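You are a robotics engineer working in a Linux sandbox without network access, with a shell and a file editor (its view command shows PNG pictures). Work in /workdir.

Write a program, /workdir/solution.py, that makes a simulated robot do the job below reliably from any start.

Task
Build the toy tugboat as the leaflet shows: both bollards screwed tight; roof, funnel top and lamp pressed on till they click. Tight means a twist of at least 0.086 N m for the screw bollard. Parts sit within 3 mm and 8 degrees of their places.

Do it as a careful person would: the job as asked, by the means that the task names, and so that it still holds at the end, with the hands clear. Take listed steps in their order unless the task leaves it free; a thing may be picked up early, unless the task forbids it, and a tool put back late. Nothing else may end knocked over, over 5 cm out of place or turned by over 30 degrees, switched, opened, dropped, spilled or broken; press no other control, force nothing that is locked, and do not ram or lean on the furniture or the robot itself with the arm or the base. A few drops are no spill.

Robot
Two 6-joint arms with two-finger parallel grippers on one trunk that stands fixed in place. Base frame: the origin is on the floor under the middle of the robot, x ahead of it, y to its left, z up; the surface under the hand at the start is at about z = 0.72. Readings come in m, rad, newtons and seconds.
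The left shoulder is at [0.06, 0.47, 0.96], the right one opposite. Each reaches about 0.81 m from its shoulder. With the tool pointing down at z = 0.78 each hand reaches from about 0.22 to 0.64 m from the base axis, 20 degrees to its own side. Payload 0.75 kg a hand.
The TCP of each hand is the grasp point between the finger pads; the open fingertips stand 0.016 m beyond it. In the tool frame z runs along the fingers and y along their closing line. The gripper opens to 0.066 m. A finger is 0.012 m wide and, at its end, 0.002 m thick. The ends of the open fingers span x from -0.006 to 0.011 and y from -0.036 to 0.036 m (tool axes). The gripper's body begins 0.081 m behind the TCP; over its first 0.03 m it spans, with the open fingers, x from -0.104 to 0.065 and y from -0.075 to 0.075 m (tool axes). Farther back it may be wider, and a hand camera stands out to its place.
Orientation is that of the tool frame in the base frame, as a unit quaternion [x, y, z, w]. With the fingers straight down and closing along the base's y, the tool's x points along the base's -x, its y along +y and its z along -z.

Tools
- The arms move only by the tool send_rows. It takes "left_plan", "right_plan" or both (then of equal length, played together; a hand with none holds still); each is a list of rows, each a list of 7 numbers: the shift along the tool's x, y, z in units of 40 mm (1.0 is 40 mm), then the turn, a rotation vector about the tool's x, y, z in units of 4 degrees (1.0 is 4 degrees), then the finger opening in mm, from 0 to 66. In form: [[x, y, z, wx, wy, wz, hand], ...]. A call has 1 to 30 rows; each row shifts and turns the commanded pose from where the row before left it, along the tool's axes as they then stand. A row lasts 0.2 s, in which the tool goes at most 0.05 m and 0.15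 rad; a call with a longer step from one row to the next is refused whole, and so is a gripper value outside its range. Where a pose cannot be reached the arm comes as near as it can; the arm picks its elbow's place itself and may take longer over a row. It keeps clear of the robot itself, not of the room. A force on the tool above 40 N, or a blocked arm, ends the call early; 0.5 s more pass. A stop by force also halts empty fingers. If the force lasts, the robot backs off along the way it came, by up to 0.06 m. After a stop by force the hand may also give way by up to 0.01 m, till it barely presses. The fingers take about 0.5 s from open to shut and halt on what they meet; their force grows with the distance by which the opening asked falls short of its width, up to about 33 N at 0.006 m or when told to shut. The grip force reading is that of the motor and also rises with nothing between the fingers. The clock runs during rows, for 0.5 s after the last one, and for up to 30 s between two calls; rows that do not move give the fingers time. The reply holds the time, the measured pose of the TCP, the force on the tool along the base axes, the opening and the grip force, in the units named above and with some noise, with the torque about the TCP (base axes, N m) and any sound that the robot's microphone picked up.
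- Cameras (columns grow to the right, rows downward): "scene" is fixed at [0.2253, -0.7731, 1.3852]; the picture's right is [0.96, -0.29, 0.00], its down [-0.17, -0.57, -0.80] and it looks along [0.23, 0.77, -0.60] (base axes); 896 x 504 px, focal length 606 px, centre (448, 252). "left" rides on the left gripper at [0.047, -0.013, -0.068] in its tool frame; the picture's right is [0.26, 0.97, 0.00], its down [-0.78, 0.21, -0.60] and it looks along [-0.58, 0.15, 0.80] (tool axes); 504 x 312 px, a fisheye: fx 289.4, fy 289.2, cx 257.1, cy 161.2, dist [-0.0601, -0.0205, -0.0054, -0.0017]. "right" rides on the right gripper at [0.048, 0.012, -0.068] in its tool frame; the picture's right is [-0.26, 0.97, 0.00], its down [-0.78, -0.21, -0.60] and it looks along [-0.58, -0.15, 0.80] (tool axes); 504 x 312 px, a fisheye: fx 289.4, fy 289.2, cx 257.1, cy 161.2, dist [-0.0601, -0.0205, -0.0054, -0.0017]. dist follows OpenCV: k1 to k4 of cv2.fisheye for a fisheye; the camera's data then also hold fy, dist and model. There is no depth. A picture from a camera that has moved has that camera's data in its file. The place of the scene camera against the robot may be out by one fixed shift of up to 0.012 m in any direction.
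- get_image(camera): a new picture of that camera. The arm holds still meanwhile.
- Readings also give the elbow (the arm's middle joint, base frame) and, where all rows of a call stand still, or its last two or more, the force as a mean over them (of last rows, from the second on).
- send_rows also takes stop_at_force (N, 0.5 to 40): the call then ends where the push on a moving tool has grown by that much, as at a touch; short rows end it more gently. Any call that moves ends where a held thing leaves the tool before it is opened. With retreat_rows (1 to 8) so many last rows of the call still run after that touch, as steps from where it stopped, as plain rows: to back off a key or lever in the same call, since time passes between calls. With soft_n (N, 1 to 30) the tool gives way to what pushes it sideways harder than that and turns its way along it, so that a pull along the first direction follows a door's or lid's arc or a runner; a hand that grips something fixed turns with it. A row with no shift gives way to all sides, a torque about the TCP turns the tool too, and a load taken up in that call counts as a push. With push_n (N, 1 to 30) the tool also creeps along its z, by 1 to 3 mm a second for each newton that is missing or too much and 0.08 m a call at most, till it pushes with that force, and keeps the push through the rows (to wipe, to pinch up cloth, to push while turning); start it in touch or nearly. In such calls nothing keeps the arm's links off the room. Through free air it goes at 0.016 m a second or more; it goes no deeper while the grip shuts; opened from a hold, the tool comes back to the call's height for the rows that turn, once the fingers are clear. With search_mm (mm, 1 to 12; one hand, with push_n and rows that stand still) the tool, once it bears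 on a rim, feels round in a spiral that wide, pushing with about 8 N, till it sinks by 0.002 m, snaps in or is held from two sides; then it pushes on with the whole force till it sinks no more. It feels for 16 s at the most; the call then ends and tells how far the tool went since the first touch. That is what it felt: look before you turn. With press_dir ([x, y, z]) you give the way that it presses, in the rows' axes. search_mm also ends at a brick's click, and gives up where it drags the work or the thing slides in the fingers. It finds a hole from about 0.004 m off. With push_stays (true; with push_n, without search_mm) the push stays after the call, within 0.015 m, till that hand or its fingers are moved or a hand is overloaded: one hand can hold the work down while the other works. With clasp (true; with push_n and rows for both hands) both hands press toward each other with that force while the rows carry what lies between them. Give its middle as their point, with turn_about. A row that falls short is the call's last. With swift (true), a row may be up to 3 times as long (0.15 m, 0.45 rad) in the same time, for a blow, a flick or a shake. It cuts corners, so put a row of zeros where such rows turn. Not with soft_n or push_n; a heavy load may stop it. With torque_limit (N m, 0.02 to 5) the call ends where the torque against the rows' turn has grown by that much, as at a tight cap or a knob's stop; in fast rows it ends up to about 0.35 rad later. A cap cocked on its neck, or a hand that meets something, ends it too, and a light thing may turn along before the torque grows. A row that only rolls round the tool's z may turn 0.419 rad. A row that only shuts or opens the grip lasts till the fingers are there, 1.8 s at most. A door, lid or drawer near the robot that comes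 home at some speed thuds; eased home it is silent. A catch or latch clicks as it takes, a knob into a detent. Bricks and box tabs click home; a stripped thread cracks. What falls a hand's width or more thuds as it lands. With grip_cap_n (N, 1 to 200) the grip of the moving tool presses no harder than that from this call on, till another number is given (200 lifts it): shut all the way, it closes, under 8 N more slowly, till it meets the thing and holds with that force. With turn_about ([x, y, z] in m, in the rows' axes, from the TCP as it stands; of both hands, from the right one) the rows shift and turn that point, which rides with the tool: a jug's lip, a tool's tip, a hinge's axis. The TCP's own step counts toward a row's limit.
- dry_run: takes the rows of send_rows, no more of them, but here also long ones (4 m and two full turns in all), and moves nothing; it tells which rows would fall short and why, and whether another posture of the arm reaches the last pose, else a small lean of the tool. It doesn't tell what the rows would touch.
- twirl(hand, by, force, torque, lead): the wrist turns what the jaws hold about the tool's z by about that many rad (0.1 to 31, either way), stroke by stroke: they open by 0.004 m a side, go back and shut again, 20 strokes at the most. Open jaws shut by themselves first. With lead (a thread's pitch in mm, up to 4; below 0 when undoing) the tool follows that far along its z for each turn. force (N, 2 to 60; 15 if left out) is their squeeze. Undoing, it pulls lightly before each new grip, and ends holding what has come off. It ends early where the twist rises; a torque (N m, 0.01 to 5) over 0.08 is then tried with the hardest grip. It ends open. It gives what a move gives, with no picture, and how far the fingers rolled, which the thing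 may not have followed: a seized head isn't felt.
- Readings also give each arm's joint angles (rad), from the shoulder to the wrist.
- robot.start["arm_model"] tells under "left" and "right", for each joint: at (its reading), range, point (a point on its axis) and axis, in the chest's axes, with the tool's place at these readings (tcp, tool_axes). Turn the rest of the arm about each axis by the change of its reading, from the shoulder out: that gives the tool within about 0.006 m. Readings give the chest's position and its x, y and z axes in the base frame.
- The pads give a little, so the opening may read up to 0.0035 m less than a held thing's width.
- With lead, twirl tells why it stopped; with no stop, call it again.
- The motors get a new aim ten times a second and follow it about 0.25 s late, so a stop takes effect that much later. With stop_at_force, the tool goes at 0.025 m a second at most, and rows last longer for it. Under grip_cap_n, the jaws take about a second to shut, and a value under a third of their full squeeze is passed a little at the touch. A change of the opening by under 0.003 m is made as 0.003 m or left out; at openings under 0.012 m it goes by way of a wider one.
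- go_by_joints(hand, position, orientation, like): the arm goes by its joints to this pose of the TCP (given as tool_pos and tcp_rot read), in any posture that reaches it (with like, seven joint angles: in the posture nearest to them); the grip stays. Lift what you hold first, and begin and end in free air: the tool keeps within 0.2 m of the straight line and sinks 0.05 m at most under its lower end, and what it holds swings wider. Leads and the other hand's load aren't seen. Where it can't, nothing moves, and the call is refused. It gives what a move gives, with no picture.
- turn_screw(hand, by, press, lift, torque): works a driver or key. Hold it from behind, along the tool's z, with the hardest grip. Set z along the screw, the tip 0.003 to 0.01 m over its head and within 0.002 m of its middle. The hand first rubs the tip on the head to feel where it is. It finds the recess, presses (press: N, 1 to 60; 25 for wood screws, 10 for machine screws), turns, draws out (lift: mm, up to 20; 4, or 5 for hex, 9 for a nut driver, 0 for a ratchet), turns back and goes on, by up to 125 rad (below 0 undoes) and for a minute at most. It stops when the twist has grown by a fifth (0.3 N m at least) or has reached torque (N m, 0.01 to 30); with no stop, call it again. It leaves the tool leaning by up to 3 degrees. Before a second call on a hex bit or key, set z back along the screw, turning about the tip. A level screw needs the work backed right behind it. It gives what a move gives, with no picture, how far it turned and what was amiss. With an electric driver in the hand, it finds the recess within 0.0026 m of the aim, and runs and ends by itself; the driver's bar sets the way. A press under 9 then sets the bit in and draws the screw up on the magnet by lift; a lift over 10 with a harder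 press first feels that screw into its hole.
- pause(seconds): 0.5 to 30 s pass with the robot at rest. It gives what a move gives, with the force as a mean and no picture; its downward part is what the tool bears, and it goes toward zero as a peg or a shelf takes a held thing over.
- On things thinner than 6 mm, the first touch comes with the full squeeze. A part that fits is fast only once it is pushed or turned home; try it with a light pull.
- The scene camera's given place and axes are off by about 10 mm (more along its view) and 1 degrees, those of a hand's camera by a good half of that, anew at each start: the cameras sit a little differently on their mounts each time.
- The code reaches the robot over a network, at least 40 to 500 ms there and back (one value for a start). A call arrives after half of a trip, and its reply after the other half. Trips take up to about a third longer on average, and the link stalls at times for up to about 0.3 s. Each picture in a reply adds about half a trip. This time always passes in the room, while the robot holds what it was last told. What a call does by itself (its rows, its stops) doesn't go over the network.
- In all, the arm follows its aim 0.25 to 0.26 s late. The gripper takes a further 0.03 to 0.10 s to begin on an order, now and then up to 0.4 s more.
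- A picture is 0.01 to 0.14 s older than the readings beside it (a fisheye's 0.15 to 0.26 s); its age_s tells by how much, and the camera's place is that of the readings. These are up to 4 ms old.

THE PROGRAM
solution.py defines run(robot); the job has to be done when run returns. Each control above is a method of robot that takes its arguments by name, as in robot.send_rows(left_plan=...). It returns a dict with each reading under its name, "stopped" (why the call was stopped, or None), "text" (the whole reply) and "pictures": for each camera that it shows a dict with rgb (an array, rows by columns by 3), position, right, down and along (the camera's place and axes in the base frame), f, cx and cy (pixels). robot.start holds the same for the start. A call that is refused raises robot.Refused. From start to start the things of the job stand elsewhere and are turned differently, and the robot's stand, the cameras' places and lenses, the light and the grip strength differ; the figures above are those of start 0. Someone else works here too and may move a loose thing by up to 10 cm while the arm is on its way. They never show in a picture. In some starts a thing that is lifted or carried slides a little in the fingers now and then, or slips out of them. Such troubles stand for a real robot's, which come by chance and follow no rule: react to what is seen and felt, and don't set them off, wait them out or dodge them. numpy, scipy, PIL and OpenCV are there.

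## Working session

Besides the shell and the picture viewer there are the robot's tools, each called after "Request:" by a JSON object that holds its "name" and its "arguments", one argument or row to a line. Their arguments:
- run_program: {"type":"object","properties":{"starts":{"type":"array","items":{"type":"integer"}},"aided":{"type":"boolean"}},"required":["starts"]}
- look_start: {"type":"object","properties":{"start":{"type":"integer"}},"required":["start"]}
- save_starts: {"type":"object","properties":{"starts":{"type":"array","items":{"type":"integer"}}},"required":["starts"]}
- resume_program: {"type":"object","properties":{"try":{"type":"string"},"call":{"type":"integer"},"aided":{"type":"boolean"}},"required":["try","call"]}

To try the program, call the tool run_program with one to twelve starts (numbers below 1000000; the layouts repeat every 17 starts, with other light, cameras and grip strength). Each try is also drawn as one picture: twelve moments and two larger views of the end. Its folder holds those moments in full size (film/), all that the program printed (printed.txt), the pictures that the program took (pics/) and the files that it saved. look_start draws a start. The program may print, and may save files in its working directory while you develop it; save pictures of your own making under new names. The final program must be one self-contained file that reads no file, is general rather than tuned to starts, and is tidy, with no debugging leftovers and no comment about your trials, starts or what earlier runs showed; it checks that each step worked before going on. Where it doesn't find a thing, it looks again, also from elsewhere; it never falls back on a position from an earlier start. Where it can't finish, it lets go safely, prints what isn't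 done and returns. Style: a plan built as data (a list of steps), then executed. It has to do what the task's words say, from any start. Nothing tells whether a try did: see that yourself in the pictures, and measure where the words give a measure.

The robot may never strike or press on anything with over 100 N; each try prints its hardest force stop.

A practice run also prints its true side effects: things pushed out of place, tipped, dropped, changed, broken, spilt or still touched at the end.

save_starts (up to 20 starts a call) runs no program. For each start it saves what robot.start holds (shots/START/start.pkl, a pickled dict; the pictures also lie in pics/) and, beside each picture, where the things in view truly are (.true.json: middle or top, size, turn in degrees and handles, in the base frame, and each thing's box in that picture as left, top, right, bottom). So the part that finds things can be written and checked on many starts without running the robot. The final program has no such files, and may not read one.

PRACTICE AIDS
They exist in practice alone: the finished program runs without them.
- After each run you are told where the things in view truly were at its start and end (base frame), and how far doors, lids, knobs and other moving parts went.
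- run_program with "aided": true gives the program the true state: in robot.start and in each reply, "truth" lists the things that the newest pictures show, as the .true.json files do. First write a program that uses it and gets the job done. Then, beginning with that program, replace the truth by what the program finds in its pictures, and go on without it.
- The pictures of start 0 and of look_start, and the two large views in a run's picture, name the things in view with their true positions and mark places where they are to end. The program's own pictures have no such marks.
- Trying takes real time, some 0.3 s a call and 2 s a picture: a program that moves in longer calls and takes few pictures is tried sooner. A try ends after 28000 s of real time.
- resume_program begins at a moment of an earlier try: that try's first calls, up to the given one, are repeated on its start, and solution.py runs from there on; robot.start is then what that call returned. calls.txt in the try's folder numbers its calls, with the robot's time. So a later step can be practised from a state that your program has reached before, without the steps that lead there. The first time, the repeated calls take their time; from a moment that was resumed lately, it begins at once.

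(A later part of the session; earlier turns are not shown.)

```bash
cd /workdir; ls; wc -l src/*; ls runs | tail -20; cat solution.py
```

```text
build.py
dev
m.sh
mont.py
pics
runs
shots
solution.py
src
src_bak_027
src_bak_028
src_bak_029
src_bak_031
start0
v
      0 src/__pycache__
    295 src/arm.py
    251 src/bench.py
    258 src/geo.py
      6 src/head.txt
    180 src/job.py
    214 src/parts.py
    264 src/plan.py
    325 src/scene.py
    155 src/space.py
     37 src/steps.py
    174 src/vis.py
    416 src/work.py
   2575 total
029_start12
029_start13
029_start14
029_start15
029_start16
029_start6
029_start7
030_start12
031_start1
031_start10
031_start11
031_start2
031_start3
031_start4
031_start5
031_start8
031_start9
032_start10
032_start11
032_start4
import sys; sys.path[:0]=['/workdir/dev']
from harness import *
def run(robot):
    jobmod.TRIES=4
    inject({'*':0.6})
    dev_run(robot,limit=25,until='aft bollard')wc: src/__pycache__: Is a directory
```

```bash
cd /workdir; grep -v "steer\|in hand\|  look\|opened\|saved" runs/032_start4/log.txt | cut -c1-220 | tail -80
```

```text
 333 !! setback fore ballast weight no ballast weight is to be seen
 334 STEP fore ballast weight
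 345   seek [427.9 121.7 738.0] [ballast weight] o0345 o0345 o0345
 354   seek [627.9 121.7 738.0] [ballast weight] o0354 o0354 o0354
 354   found ballast weight 0.95 [580.4 165.3 778.7] 135.09
 354 ballast weight left tilt 0.26 toll 3.75 
 362   gripped 27.40 27.70 1.74 -3.85
 364   low route 20 [95.3 100.9 111.2 113.7 95.9 86.5 85.5 83.8 68.6 68.3]
 367     slid? 0.15 0.71
 376   put True 0.27 0.95
 380   sits? [97.9 94.0 97.5] 1.02 -0.26 1.06 None/boat/[-0.1 0.4 0.1] o0380
 380 time fore ballast weight 677 real 653 cpu 108
 380 STEP deck
 380 deck left tilt -35.00 toll 2.46 
 390   gripped 46.20 46.20 1.17 -0.55
 392   low route 11 [50957.0 88993.1 99574.6 6335.3 6065.6 6065.5]
 395 !! INJECT deck 7 [557.6 40.6 830.1]
 396 !! setback deck injected drop
 398 STEP deck
 402   sits? [45.6 37.7 45.8] 1.55 -2.48 2.06 None/boat/[-0.3 0.2 -0.1] o0402
 405   sits? [36.2 31.2 36.5] 1.84 -2.13 2.21 None/boat/[-0.2 0.7 0.1] o0405
 414   seek [555.9 33.2 743.0] [deck] o0414 o0414 o0414
 423   seek [556.0 23.0 743.0] [deck] o0423 o0423 o0423
 423   doubtful deck 0.55 [493.5 -52.1 737.2] 0.00
 434   seek [493.5 -52.1 737.2] [deck] o0434 o0434 o0434
 445   seek [427.8 122.7 738.0] [deck] o0445 o0445 o0445
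 445   doubtful deck 0.59 [495.4 -24.6 755.5] 0.00
 456   seek [495.4 -24.6 755.5] [deck] o0456 o0456 o0456
 456   doubtful deck 0.66 [488.7 -21.5 737.2] 0.00
 456   doubtful deck 0.56 [503.5 52.8 755.5] 0.00
 467   seek [627.8 122.7 738.0] [deck] o0467 o0467 o0467
 478   seek [427.8 -57.3 738.0] [deck] o0478 o0478 o0478
 478   doubtful deck 0.58 [481.0 28.9 737.2] 0.00
 489   seek [481.0 28.9 737.2] [deck] o0489 o0489 o0489
 489   doubtful deck 0.59 [491.5 -53.8 737.2] 0.00
 489   doubtful deck 0.58 [483.9 24.0 737.2] 0.00
 500   seek [627.8 -57.3 738.0] [deck] o0500 o0500 o0500
 511   seek [427.8 312.7 738.0] [deck] o0511 o0511 o0511
 520   seek [627.8 312.7 738.0] [deck] o0520 o0520 o0520
 531   seek [427.8 -247.3 738.0] [deck] o0531 o0531 o0531
 540   seek [627.8 -247.3 738.0] [deck] o0540 o0540 o0540
 540 !! setback deck no deck is to be seen
 541 STEP deck
 552   seek [428.1 122.1 738.0] [deck] o0552 o0552 o0552
 552   doubtful deck 0.66 [485.9 -29.0 737.2] 0.00
 563   seek [485.9 -29.0 737.2] [deck] o0563 o0563 o0563
 563   doubtful deck 0.65 [488.6 -10.6 737.2] 0.00
 563   doubtful deck 0.58 [488.6 65.6 755.5] 0.00
 563   doubtful deck 0.57 [492.9 -90.5 737.2] 0.00
 574   seek [628.1 122.1 738.0] [deck] o0574 o0574 o0574
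 585   seek [428.1 -57.9 738.0] [deck] o0585 o0585 o0585
 585   doubtful deck 0.57 [479.1 37.9 737.2] 0.00
 596   seek [479.1 37.9 737.2] [deck] o0596 o0596 o0596
 596   doubtful deck 0.59 [490.9 -53.6 737.2] 0.00
 596   doubtful deck 0.56 [483.8 23.2 737.2] 0.00
 607   seek [628.1 -57.9 738.0] [deck] o0607 o0607 o0607
 618   seek [428.1 312.1 738.0] [deck] o0618 o0618 o0618
 627   seek [628.1 312.1 738.0] [deck] o0627 o0627 o0627
 638   seek [428.1 -247.9 738.0] [deck] o0638 o0638 o0638
 647   seek [628.1 -247.9 738.0] [deck] o0647 o0647 o0647
 647 !! setback deck no deck is to be seen
 648 STEP deck
 659   seek [428.0 122.0 738.0] [deck] o0659 o0659 o0659
 659   doubtful deck 0.58 [495.5 -24.9 755.5] 0.00
 670   seek [495.5 -24.9 755.5] [deck] o0670 o0670 o0670
 670   doubtful deck 0.67 [488.8 -21.7 737.2] 0.00
 670   doubtful deck 0.54 [504.1 53.3 755.5] 0.00
 681   seek [628.0 122.0 738.0] [deck] o0681 o0681 o0681
 692   seek [428.0 -58.0 738.0] [deck] o0692 o0692 o0692
 692   doubtful deck 0.56 [479.8 33.9 737.2] 0.00
 703   seek [479.8 33.9 737.2] [deck] o0703 o0703 o0703
 703   doubtful deck 0.60 [491.3 -53.7 737.2] 0.00
 703   doubtful deck 0.58 [484.3 23.2 737.2] 0.00
 714   seek [628.0 -58.0 738.0] [deck] o0714 o0714 o0714
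 725   seek [428.0 312.0 738.0] [deck] o0725 o0725 o0725
 734   seek [628.0 312.0 738.0] [deck] o0734 o0734 o0734
 745   seek [428.0 -248.0 738.0] [deck] o0745 o0745 o0745
 754   seek [628.0 -248.0 738.0] [deck] o0754 o0754 o0754
 754 !! setback deck no deck is to be seen
 754 !!!! FAILED deck deck keeps going wrong
```

```bash
cd /workdir/src; cat geo.py parts.py
```

```text
import cv2
import numpy as np
from scipy.spatial.transform import Rotation

# ---------------------------------------------------------------- rigid motions

MM = 0.001
UP = np.array([0.0, 0.0, 1.0])


def rot_x(a):
    c, s = np.cos(a), np.sin(a)
    return np.array([[1, 0, 0], [0, c, -s], [0, s, c]])


def rot_y(a):
    c, s = np.cos(a), np.sin(a)
    return np.array([[c, 0, s], [0, 1, 0], [-s, 0, c]])


def rot_z(a):
    c, s = np.cos(a), np.sin(a)
    return np.array([[c, -s, 0], [s, c, 0], [0, 0, 1]])


def rot_of(vector):
    return cv2.Rodrigues(np.asarray(vector, float))[0]


def vector_of(rot):
    skew = np.array([rot[2, 1] - rot[1, 2], rot[0, 2] - rot[2, 0], rot[1, 0] - rot[0, 1]]) / 2
    sine, cosine = np.linalg.norm(skew), (np.trace(rot) - 1) / 2
    if cosine < -0.9:
        return Rotation.from_matrix(rot).as_rotvec()
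    return skew * (np.arctan2(sine, cosine) / sine if sine > 1e-12 else 1.0)


def frame(position=(0, 0, 0), rot=None):
    pose = np.eye(4)
    pose[:3, 3] = position
    if rot is not None:
        pose[:3, :3] = rot
    return pose


def frames(positions, rots):
    poses = np.tile(np.eye(4), (len(rots), 1, 1))
    poses[:, :3, :3], poses[:, :3, 3] = rots, positions
    return poses


def inverse(pose):
    return frame(-pose[:3, :3].T @ pose[:3, 3], pose[:3, :3].T)


def carry(pose, points):
    return np.asarray(points) @ pose[:3, :3].T + pose[:3, 3]


def nudge(step):
    """The pose of a shift (first three numbers) and a turn (last three)."""
    return frame(step[:3], rot_of(step[3:6]))


def step_of(pose):
    return np.concatenate([pose[:3, 3], vector_of(pose[:3, :3])])


def shifted(pose, by):
    return frame(pose[:3, 3] + by, pose[:3, :3])


def spun(pose, angle, about):
    """A pose turned about the upright line through a point."""
    return frame(about, rot_z(angle)) @ shifted(pose, -about)


def unit(vectors):
    vectors = np.asarray(vectors, float)
    return vectors / np.maximum(np.linalg.norm(vectors, axis=-1, keepdims=True), 1e-12)


def wrap(angle, period=2 * np.pi):
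    return (angle + period / 2) % period - period / 2


def heading(pose):
    return np.arctan2(pose[1, 0], pose[0, 0])


def lean(pose):
    return np.arccos(np.clip(pose[2, 2], -1, 1))


def cross(a, b):
    return np.stack([a[..., 1] * b[..., 2] - a[..., 2] * b[..., 1], a[..., 2] * b[..., 0] - a[..., 0] * b[..., 2],
                     a[..., 0] * b[..., 1] - a[..., 1] * b[..., 0]], -1)


# ---------------------------------------------------------------- shapes

class Shape:
    """A rigid body made of coloured four-cornered faces; it is built in millimetres."""

    def __init__(self):
        self.vertices, self.quads, self.colours, self.smooth, self.marks = [], [], [], [], []

    def loft(self, rings, colours, caps=(True, True), smooth=False):
        """Skin a sequence of counter-clockwise rings of points, given from the bottom up."""
        count, base = len(rings[0]), len(self.vertices)
        if not isinstance(colours, list):
            colours = [colours] * max(len(rings) - 1, 1)
        for ring in rings:
            self.vertices.extend(ring)
        for k in range(len(rings) - 1):
            low, high = base + k * count, base + (k + 1) * count
            for i in range(count):
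                j = (i + 1) % count
                self._face([low + i, low + j, high + j, high + i], colours[k], smooth)
        if caps[0]:
            self._fan([base + i for i in range(count)][::-1], colours[0])
        if caps[1]:
            self._fan([base + (len(rings) - 1) * count + i for i in range(count)], colours[-1])
        return self

    def _face(self, quad, colour, smooth=False):
        self.quads.append(quad)
        self.colours.append(colour)
        self.smooth.append(smooth)

    def _fan(self, loop, colour):
        for i in range(1, len(loop) - 1, 2):
            self._face([loop[0], loop[i], loop[i + 1], loop[min(i + 2, len(loop) - 1)]], colour)

    def prism(self, outline, low, high, colour, at=None):
        rings = [np.column_stack([outline, np.full(len(outline), z)]) for z in (low, high)]
        return self.loft(rings if at is None else [carry(at, ring) for ring in rings], colour)

    def box(self, x, y, z, colour, at=None):
        return self.prism([(x[0], y[0]), (x[1], y[0]), (x[1], y[1]), (x[0], y[1])], z[0], z[1], colour, at)

    def turned(self, profile, colours, at=None, caps=(True, True), sides=24, smooth=False):
        """A body of revolution about z, from (radius, height) pairs."""
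        angles = np.arange(sides) * 2 * np.pi / sides
        grow = 1 + (np.pi / sides) ** 2 / 3
        rings = [np.column_stack([r * grow * np.cos(angles), r * grow * np.sin(angles), np.full(sides, z)])
                 for r, z in profile]
        return self.loft(rings if at is None else [carry(at, ring) for ring in rings], colours, caps, smooth)

    def tube(self, inner, outer, low, high, colour, at=None):
        profile = [(inner, low), (outer, low), (outer, high), (inner, high), (inner, low)]
        return self.turned(profile, colour, at, caps=(False, False))

    def patch(self, outline, at, colour):
        """A flat print on the plane z = 0 of the frame `at`."""
        return self.loft([carry(at, np.column_stack([outline, np.full(len(outline), 0.03)]))], colour, (False, True))

    def done(self):
        self.vertices = np.array(self.vertices, float) * MM
        self.quads, self.smooth = np.array(self.quads), np.array(self.smooth)
        self.paints = np.array([HUE_OF.get(c, -1) for c in self.colours])
        self.colours = np.array([PAINTS[c] for c in self.colours], np.float32)
        corners = self.vertices[self.quads]
        self.normals = unit(cross(corners[:, 2] - corners[:, 0], corners[:, 3] - corners[:, 1]))
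        self.low, self.high = self.vertices.min(0), self.vertices.max(0)
        self.middle = (self.low + self.high) / 2
        self.radius = np.linalg.norm(self.vertices - self.middle, axis=1).max()
        twin = np.unique(np.round(self.vertices, 7), axis=0, return_index=True, return_inverse=True)
        same = twin[1][twin[2].ravel()]
        faces_at = {}
        for face, quad in enumerate(same[self.quads]):
            for a, b in zip(quad, np.roll(quad, -1)):
                if a != b:
                    faces_at.setdefault((min(a, b), max(a, b)), []).append(face)
        self.edges = np.array(list(faces_at))
        self.beside = np.array([(faces[0], faces[-1]) for faces in faces_at.values()])
        a, b = self.beside.T
        bent = (self.normals[a] * self.normals[b]).sum(1) < np.cos(np.radians(28))
        self.sharp = (a == b) | (bent & ~(self.smooth[a] & self.smooth[b])) | (self.colours[a] != self.colours[b]).any(1)
        return self

    def skin(self, spacing):
        """Points all over the surface, about `spacing` apart."""
        points = []
        for a, b, c, d in self.vertices[self.quads]:
            u, v = (np.linspace(0, 1, int(max(np.linalg.norm(p - q), np.linalg.norm(r - s)) / spacing + 1.8))[:, None, None]
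                    for p, q, r, s in ((a, b, d, c), (a, d, b, c)))
            near, far = a + (b - a) * u, d + (c - d) * u
            points.append((near + (far - near) * v.reshape(1, -1, 1)).reshape(-1, 3))
        points = np.concatenate(points)
        return points[np.unique(np.round(points / (0.7 * spacing)), axis=0, return_index=True)[1]]

    def cast(self, eye, rays):
        """Distance and face of the first hit of each ray from `eye` (inf and -1 for none)."""
        depth, which = np.full(len(rays), np.inf), np.full(len(rays), -1)
        towards = self.middle - eye
        along = rays @ towards
        near = np.flatnonzero((towards @ towards - np.maximum(along, 0) ** 2) < self.radius ** 2 * 1.01)
        corners = self.vertices[self.quads] - eye
        offset = (corners[:, 0] * self.normals).sum(1)
        front = np.flatnonzero(offset < 0)
        if not len(near) or not len(front):
            return depth, which
        corners = corners[front]
        walls = unit(cross(np.roll(corners, -1, 1), corners)).astype(np.float32).transpose(1, 2, 0)
        for start in range(0, len(near), 4000):
            chunk = near[start:start + 4000]
            some = rays[chunk].astype(np.float32)
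            inside = some @ walls[0] >= -1e-6
            for wall in walls[1:]:
                inside &= some @ wall >= -1e-6
            ray, face = np.nonzero(inside)
            ray, face = chunk[ray], front[face]
            reach = offset[face] / np.minimum((rays[ray] * self.normals[face]).sum(1), -1e-9)
            order = np.argsort(-reach)
            depth[ray[order]], which[ray[order]] = reach[order], face[order]
        return depth, which

    def outline(self, eye, spacing):
        """Points on the creases and contours that face `eye`, `spacing` radians apart, as (edge, fraction)."""
        front = ((eye - self.vertices[self.quads[:, 0]]) * self.normals).sum(1) > 0
        a, b = front[self.beside.T]
        shown = np.flatnonzero((self.sharp & (a | b)) | (a != b))
        ends = self.vertices[self.edges[shown]] - eye
        span = np.linalg.norm(unit(ends[:, 0]) - unit(ends[:, 1]), axis=1) / spacing
        total = np.cumsum(span)
        marks = np.arange(0.5, total[-1], 1.0) if len(total) else np.zeros(0)
        index = np.searchsorted(total, marks)
        return shown[index], 1 - (total[index] - marks) / np.maximum(span[index], 1e-9)

    def on_edges(self, edge, fraction):
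        a, b = self.vertices[self.edges[edge, 0]], self.vertices[self.edges[edge, 1]]
        return a + (b - a) * fraction[:, None], unit(b - a)


PAINTS = {
    "red": (175, 45, 48), "tan": (205, 175, 120), "white": (215, 210, 205), "blue": (62, 105, 180),
    "yellow": (220, 180, 40), "black": (52, 50, 52), "steel": (125, 125, 130), "brown": (110, 72, 48),
    "orange": (225, 115, 45), "amber": (235, 160, 65), "green": (75, 150, 60), "teal": (68, 108, 108),
    "glass": (40, 75, 95), "table": (200, 196, 192), "finger": (36, 35, 35), "hoop": (35, 35, 35),
    "hole": (45, 55, 55), "brass": (170, 135, 55),
}


# How each paint shows in a picture that is balanced on the board: mean and spread of the
# log brightness, of log red over green and of log blue over green.
HUES = {
    "teal": (4.53, 0.24, -0.42, 0.06, 0.0, 0.035), "red": (4.15, 0.45, 0.95, 0.33, 0.0, 0.07),
    "tan": (4.95, 0.3, 0.04, 0.05, -0.36, 0.07), "white": (5.2, 0.28, -0.11, 0.04, -0.04, 0.03),
    "steel": (4.92, 0.17, -0.135, 0.04, 0.0, 0.028), "black": (4.0, 0.36, -0.13, 0.08, -0.01, 0.04),
    "brown": (4.3, 0.25, 0.2, 0.07, -0.29, 0.08), "orange": (4.75, 0.32, 0.4, 0.14, -0.65, 0.22),
    "yellow": (4.5, 0.45, 0.07, 0.06, -1.3, 0.38), "blue": (4.4, 0.45, -0.55, 0.14, 0.42, 0.09),
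    "green": (4.15, 0.45, -0.6, 0.14, -0.68, 0.22),
}
HUE_OF = {name: k for k, name in enumerate(HUES)}
HUE_OF["amber"] = HUE_OF["orange"]
ALIKE = np.eye(len(HUES), dtype=np.float32)
ALIKE[3:5, 3:5] = (1, 0.3), (0.8, 1.2)
from arm import *
# ---------------------------------------------------------------- the kit (millimetres; x points to the bow)

BOARD_TOP, TABLE_TOP = 0.728, 0.7205
QUARTER = np.pi / 2
ROUND = 24
PAD = np.array([3.6, 0.0, 12.9]) * MM
TILTS = np.radians([*range(-130, -60, 10), *range(-60, 61, 5), *range(70, 131, 10)])


def spot(x=0.0, y=0.0, z=0.0, rot=None):
    return frame((x, y, z), rot)


def mirrored(half):
    return np.array([(x, -y) for x, y in half] + list(half[::-1]))


def oblong(length, width):
    return mirrored([(-length, width), (length, width)])


def polygon(radius, sides=20):
    angles = (np.arange(sides) + 0.5) * 2 * np.pi / sides
    return radius * np.column_stack([np.cos(angles), np.sin(angles)])


def level(outline, z):
    return np.column_stack([outline, np.full(len(outline), z)])


def inset(outline, by):
    inward = unit(np.roll(outline, -1, 0) - outline)[:, ::-1] * (-1, 1)
    before = np.roll(inward, 1, 0)
    return outline + by * (inward + before) / (1 + (inward * before).sum(1))[:, None]


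def wall(quarter, out, along=0.0, z=0.0):
    """A frame on an upright wall that faces so many quarter turns from the bow."""
    return frame(rot=rot_z(quarter * QUARTER)) @ spot(out, along, z, np.array([[0, 0, 1.0], [1, 0, 0], [0, 1, 0]]))


STUDS, HOLES, POCKETS = (-109.5, 104.0), (-109.0, 105.0), (-45.6, 19.3)
RIM, FLOOR, DECK, CABIN, HOUSE, ROOF, RING = 43.4, 18.2, 5.9, 35.3, 30.9, 10.6, 13.9
POST, CUP, PEG, FORK = -26.1, (71.1, 29.0), (-75.8, 35.2), (-165.6, 0.0, 35.6)


def hull_shape():
    rim = mirrored([(-135.3, 48.1), (-117.0, 57.3), (26.8, 57.3), (63.1, 52.9), (93.2, 43.1), (118.2, 26.5), (133.5, 7.4)])
    shape = Shape().loft([level(rim * (0.894, 0.786), 0), level(rim, RIM), level(inset(rim, 4.2), RIM),
                          level(inset(rim, 7.1), FLOOR)], "red")
    for x in STUDS:
        shape.turned([(6.9, FLOOR), (6.9, 43.8)], "red", spot(x))
        shape.turned([(4.0, 43.8), (4.0, 62.0), (3.0, 63.9)], "white", spot(x))
    for x in POCKETS:
        walls = ((17.7, FLOOR), (17.7, 22.6), (14.8, 22.6), (14.8, FLOOR))
        shape.loft([level(oblong(half, half) + (x, 0), z) for half, z in walls], "red", (False, False))
    for y in ((-31.4, -23.7), (23.7, 31.4)):
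        shape.box((-177.4, -130.3), y, (22.0, 32.1), "red")
        shape.box((-177.4, -169.9), y, (32.1, 42.3), "red").box((-161.3, -153.8), y, (32.1, 42.3), "red")
    return shape


def deck_shape():
    rim = mirrored([(-135.1, 48.2), (-119.2, 57.7), (27.9, 57.7), (64.8, 53.1), (95.1, 43.0), (120.0, 26.0), (135.1, 7.0)])
    shape = Shape().prism(rim, 0, DECK, "tan").box((-45.0, 45.3), (-23.1, 23.1), (DECK, 18.5), "tan")
    for x in HOLES:
        shape.patch(polygon(4.56), spot(x, 0, DECK), "hole")
    for side in (-1, 1):
        shape.turned([(6.87, DECK), (6.87, 17.0)], "tan", spot(PEG[0], side * PEG[1]))
        shape.tube(10.46, 13.45, DECK, 12.3, "tan", spot(CUP[0], side * CUP[1]))
    return shape


def cabin_shape():
    shape = Shape().loft([level(oblong(49.85, 27.85), z) for z in (0, 14.4, CABIN)], ["blue", "white"])
    shape.box((10.8, 43.1), (-19.1, 19.1), (CABIN, 42.5), "white")
    shape.turned([(5.75, CABIN), (5.75, 77.6), (4.5, 77.6), (4.5, 85.3), (3.0, 86.8)], "white", spot(POST))
    for quarter in (1, 3):
        for along in (-33.9, -11.3, 11.3, 33.9):
            shape.patch(polygon(5.87), wall(quarter, 27.85, along, 24.85), "glass")
    return shape


def house_shape():
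    shape = Shape().box((-21, 21), (-23.9, 23.9), (0, HOUSE), "yellow").box((-18.4, 18.4), (-21.35, 21.35), (HOUSE, 35.4), "yellow")
    for quarter in range(4):
        out, middle, half = (23.9, 9.25, 7.57) if quarter % 2 else (21.0, 10.6, 8.65)
        for along in (-middle, middle):
            shape.patch(oblong(half, 6.05), wall(quarter, out, along, 21.9), "glass")
    return shape


def life_ring_shape():
    corners = ((12.8, 3.2), (12.8, 8.3), (11.2, 8.3), (11.2, 3.2))
    profile = [(r + 3.2 * np.sin(a), z - 3.2 * np.cos(a))
               for k, (r, z) in enumerate(corners) for a in (k + np.array([0, 0.5, 1])) * QUARTER]
    return Shape().turned(profile + profile[:1], "orange", caps=(False, False), smooth=True)


def lamp_shape():
    dome = [(7.27, 8.7)] + [(7.27 * np.cos(a), 13.1 + 7.3 * np.sin(a)) for a in np.linspace(0, 1.4, 6)]
    return Shape().turned([(7.1, 0), (7.1, 8.7)], "orange").turned(dome, "amber", smooth=True)


def wheel_shape():
    shape, axle = Shape(), spot(rot=rot_x(QUARTER))
    for low in (-22.6, 19.4):
        shape.prism(polygon(25.0, 8), low, low + 3.2, "yellow", axle)
    for low in (-32.8, 22.6):
        shape.turned([(3.5, low), (3.5, low + 10.2)], "white", axle)
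    for k in range(4):
        shape.box((-24.5, 24.5), (-19.4, 19.4), (-1, 1), "yellow", spot(rot=rot_y((k + 0.5) * np.pi / 4)))
    return shape


def finger_shape(side):
    """A finger in the tool's frame, with the hand shut."""
    rings = []
    for z, front in ((-81, 19.2), (-59, 19.1), (-57, 23.6), (-54, 25.8), (-51, 27.0), (-48, 27.1), (-45, 26.4),
                     (-42, 24.2), (-38, 19.3), (15.88, 8.55)):
        back = 15.8 - z
        low, inner, outer = -1.36 - 0.358 * min(back, 68), 0.1 * min(back, 73) - 0.05, 1.81 + 0.442 * back if z > -40 else 27.07
        near, far = sorted((side * inner, side * outer))
        rings.append(np.array([(low, near, z), (front, near, z), (front, far, z), (low, far, z)]))
    return Shape().loft(rings, "finger").done()


FINGERS = {side: finger_shape(side) for side in (-1, 1)}


class Pinch:
    """Where a part may be held: the point between the pads, the width there, and the headings of the closing line.

    Without headings the part is held end to end."""

    def __init__(self, point, width, headings=(0,), toll=0.0):
        self.point, self.width, self.toll = np.array(point) * MM, width * MM, toll
        turns = [tool_turn(yaw, tilt) for yaw in np.radians(headings) for tilt in TILTS] or [rot_x(QUARTER), rot_x(-QUARTER)]
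        self.tools = [frame(self.point, turn if len(headings) else turn @ tool_turn(0, 0)) @ frame(-PAD) for turn in turns]


class Kind:
    """A sort of part: its shape, how often it repeats in a turn, its pinches and the ways it can lie."""

    def __init__(self, name, shape, repeats=1, pinches=(), tumbles=(), flips=False, rolls=False, swivels=False, hollow=0.0):
        self.name, self.shape, self.repeats, self.pinches, self.hollow = name, shape.done(), repeats, pinches, hollow * MM
        self.swivels, self.turns_that_count = swivels, np.array([1, not rolls, repeats != ROUND])
        self.twins = [frame(rot=rot_z(k * 2 * np.pi / repeats)) for k in range(repeats)]
        if flips:
            self.twins += [twin @ frame(UP * self.shape.high[2], rot_x(np.pi)) for twin in self.twins]
        self.rests = [frame(-UP * (self.shape.vertices @ turn[2]).min(), turn) for turn in (np.eye(3), *tumbles)]


class Part:
    def __init__(self, kind, pose):
        self.kind, self.shape, self.pose, self.fitted = kind, kind.shape, pose, False

    @property
    def middle(self):
        return carry(self.pose, self.shape.middle)

    @property
    def top(self):
        return carry(self.pose, self.shape.vertices)[:, 2].max()

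    @property
    def upright(self):
        return min(lean(self.pose @ twin) for twin in self.kind.twins) < 0.4

    def misfit(self, seat):
        """How far the part is beside and above a seat, and by what angle it is turned from it."""
        miss = self.middle - carry(seat, self.shape.middle)
        turns = [vector_of((inverse(seat @ twin) @ self.pose)[:3, :3]) for twin in self.kind.twins]
        return np.hypot(*miss[:2]), miss[2], np.linalg.norm(min(turns, key=np.linalg.norm) * self.kind.turns_that_count)


ON_SIDE, ON_EDGE, OVER = rot_y(QUARTER), rot_x(QUARTER), rot_y(np.pi)
ANY_WAY = range(0, 360, 15)

BOARD = Kind("board", Shape().box((-349.2, 349.2), (-179.1, 179.1), (-7.6, 0), "teal"), 2)
HULL = Kind("hull", hull_shape())
DECK_PLATE = Kind("deck", deck_shape(), 1, [Pinch((x, 0, 13), 46.2, (0, 180), toll) for x, toll in ((-6, 0), (-28, 3), (16, 3), (30, 6))])
WEIGHT = Kind("ballast weight", Shape().box((-13.85, 13.85), (-13.85, 13.85), (0, 19.3), "steel"), 4,
              [Pinch((0, 0, 13.5), 27.7)], [ON_SIDE], True)
BOLLARD = Kind("bollard", Shape().turned([(8.5, 0), (8.5, 7.45), (12.57, 7.45), (12.57, 17.8), (8.6, 19), (2, 20)], "black"),
               ROUND, [Pinch((0, 0, 12.8), 25.1)], [ON_SIDE, OVER, rot_y(1.07)])
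BARREL = Kind("barrel", Shape().turned([(9.7, z) for z in (0, 7.3, 9.9, 17.6, 20.2, 27.5)],
                                       ["brown", "hoop", "brown", "hoop", "brown"]),
              ROUND, [Pinch((0, 0, 17), 19.4)], [ON_SIDE], True)
LIFE_RING = Kind("life ring", life_ring_shape(), ROUND, [Pinch((0, 0, 7.5), 32.0)], [ON_SIDE], True, hollow=8.0)
CABIN_BOX = Kind("cabin", cabin_shape(), 1, [Pinch((0, 0, 24), 55.7, (0, 180)), Pinch((POST, 0, 56), 11.5, ANY_WAY, 3.0)],
                 [ON_EDGE, ON_EDGE.T, ON_SIDE, ON_SIDE.T, rot_x(2.01), rot_x(-2.01), rot_y(2.55), rot_y(-1.94)])
RED_RING, WHITE_RING = (Kind(f"{paint} funnel ring", Shape().tube(6.5, 14.8, 0, RING, paint), ROUND,
                             [Pinch((0, 0, 8.5), 29.6)], [ON_SIDE], True, hollow=6.5) for paint in ("red", "white"))
FUNNEL_TOP = Kind("funnel top", Shape().turned([(15.77, 0), (15.77, 16.6), (12.5, 16.6), (12.5, 12.4)], "black"),
                  ROUND, [Pinch((0, 0, 9), 31.5)], [ON_SIDE, OVER], hollow=12.5)
WHEELHOUSE = Kind("wheelhouse", house_shape(), 2, [Pinch((0, 0, 21), 47.8), Pinch((0, 0, 21), 42.0, (90,))], [ON_SIDE, ON_EDGE, OVER])
ROOF_PLATE = Kind("roof", Shape().box((-22.8, 22.8), (-25.75, 25.75), (0, ROOF), "blue").tube(7.3, 10.6, ROOF, 22.3, "blue"), 2,
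                  [Pinch((0, 0, 7.5), 51.5), Pinch((0, 0, 7.5), 45.6, (90,)), Pinch((0, 0, 17.5), 21.2, ANY_WAY[:12], 3.0)],
                  [OVER, ON_SIDE, ON_EDGE, rot_y(2.37), rot_x(2.48)])
MAST = Kind("mast", Shape().turned([(7, 0), (7, 26), (3.64, 26), (3.64, 57.2), (2.24, 57.2), (2.24, 65.2), (1, 66.7)], "white"),
            ROUND, [Pinch((0, 0, 19.5), 14.0)], [ON_SIDE])
PENNANT = Kind("pennant", Shape().tube(4.15, 7, 0, 17.6, "green").prism([(6.5, 0.3), (31.7, 9), (6.5, 17.5)], -1, 1, "green",
                                                                      spot(rot=ON_EDGE)),
               1, [Pinch((0, 0, 9.5), 14.0, (0, 180)), Pinch((0, 0, 9.5), 14.0, (-30, -15, 15, 30, 150, 165, 195, 210), 1.0),
                   Pinch((0, 0, 13.5), 14.0, (-45, -30, 0, 30, 45, 135, 150, 180, 210, 225), 3.0),
                   *(Pinch((0, side * out, 8.8), 14.0, (80, 90, 100), out) for side in (-1, 1) for out in (3.5, 5, 6.5))],
               [rot_y(0.19) @ ON_EDGE], True, swivels=True)
LAMP = Kind("lamp", lamp_shape(), ROUND, [Pinch((0, 0, 9.5), 14.4), Pinch((0, 0, 10.2), 20.3, (), 4.0)], [ON_SIDE])
WHEEL = Kind("paddle wheel", wheel_shape(), 2, [Pinch((0, 0, 15), 45.2), Pinch((0, 19, 0), 46.2, (90, 270), 8.0)], [rot_x(1.08)], rolls=True)

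KIT = [CABIN_BOX, WHEEL, WHEELHOUSE, ROOF_PLATE, WEIGHT, WEIGHT, FUNNEL_TOP, RED_RING, RED_RING, WHITE_RING, LIFE_RING,
       LIFE_RING, BARREL, BARREL, BOLLARD, BOLLARD, MAST, PENNANT, LAMP]
```

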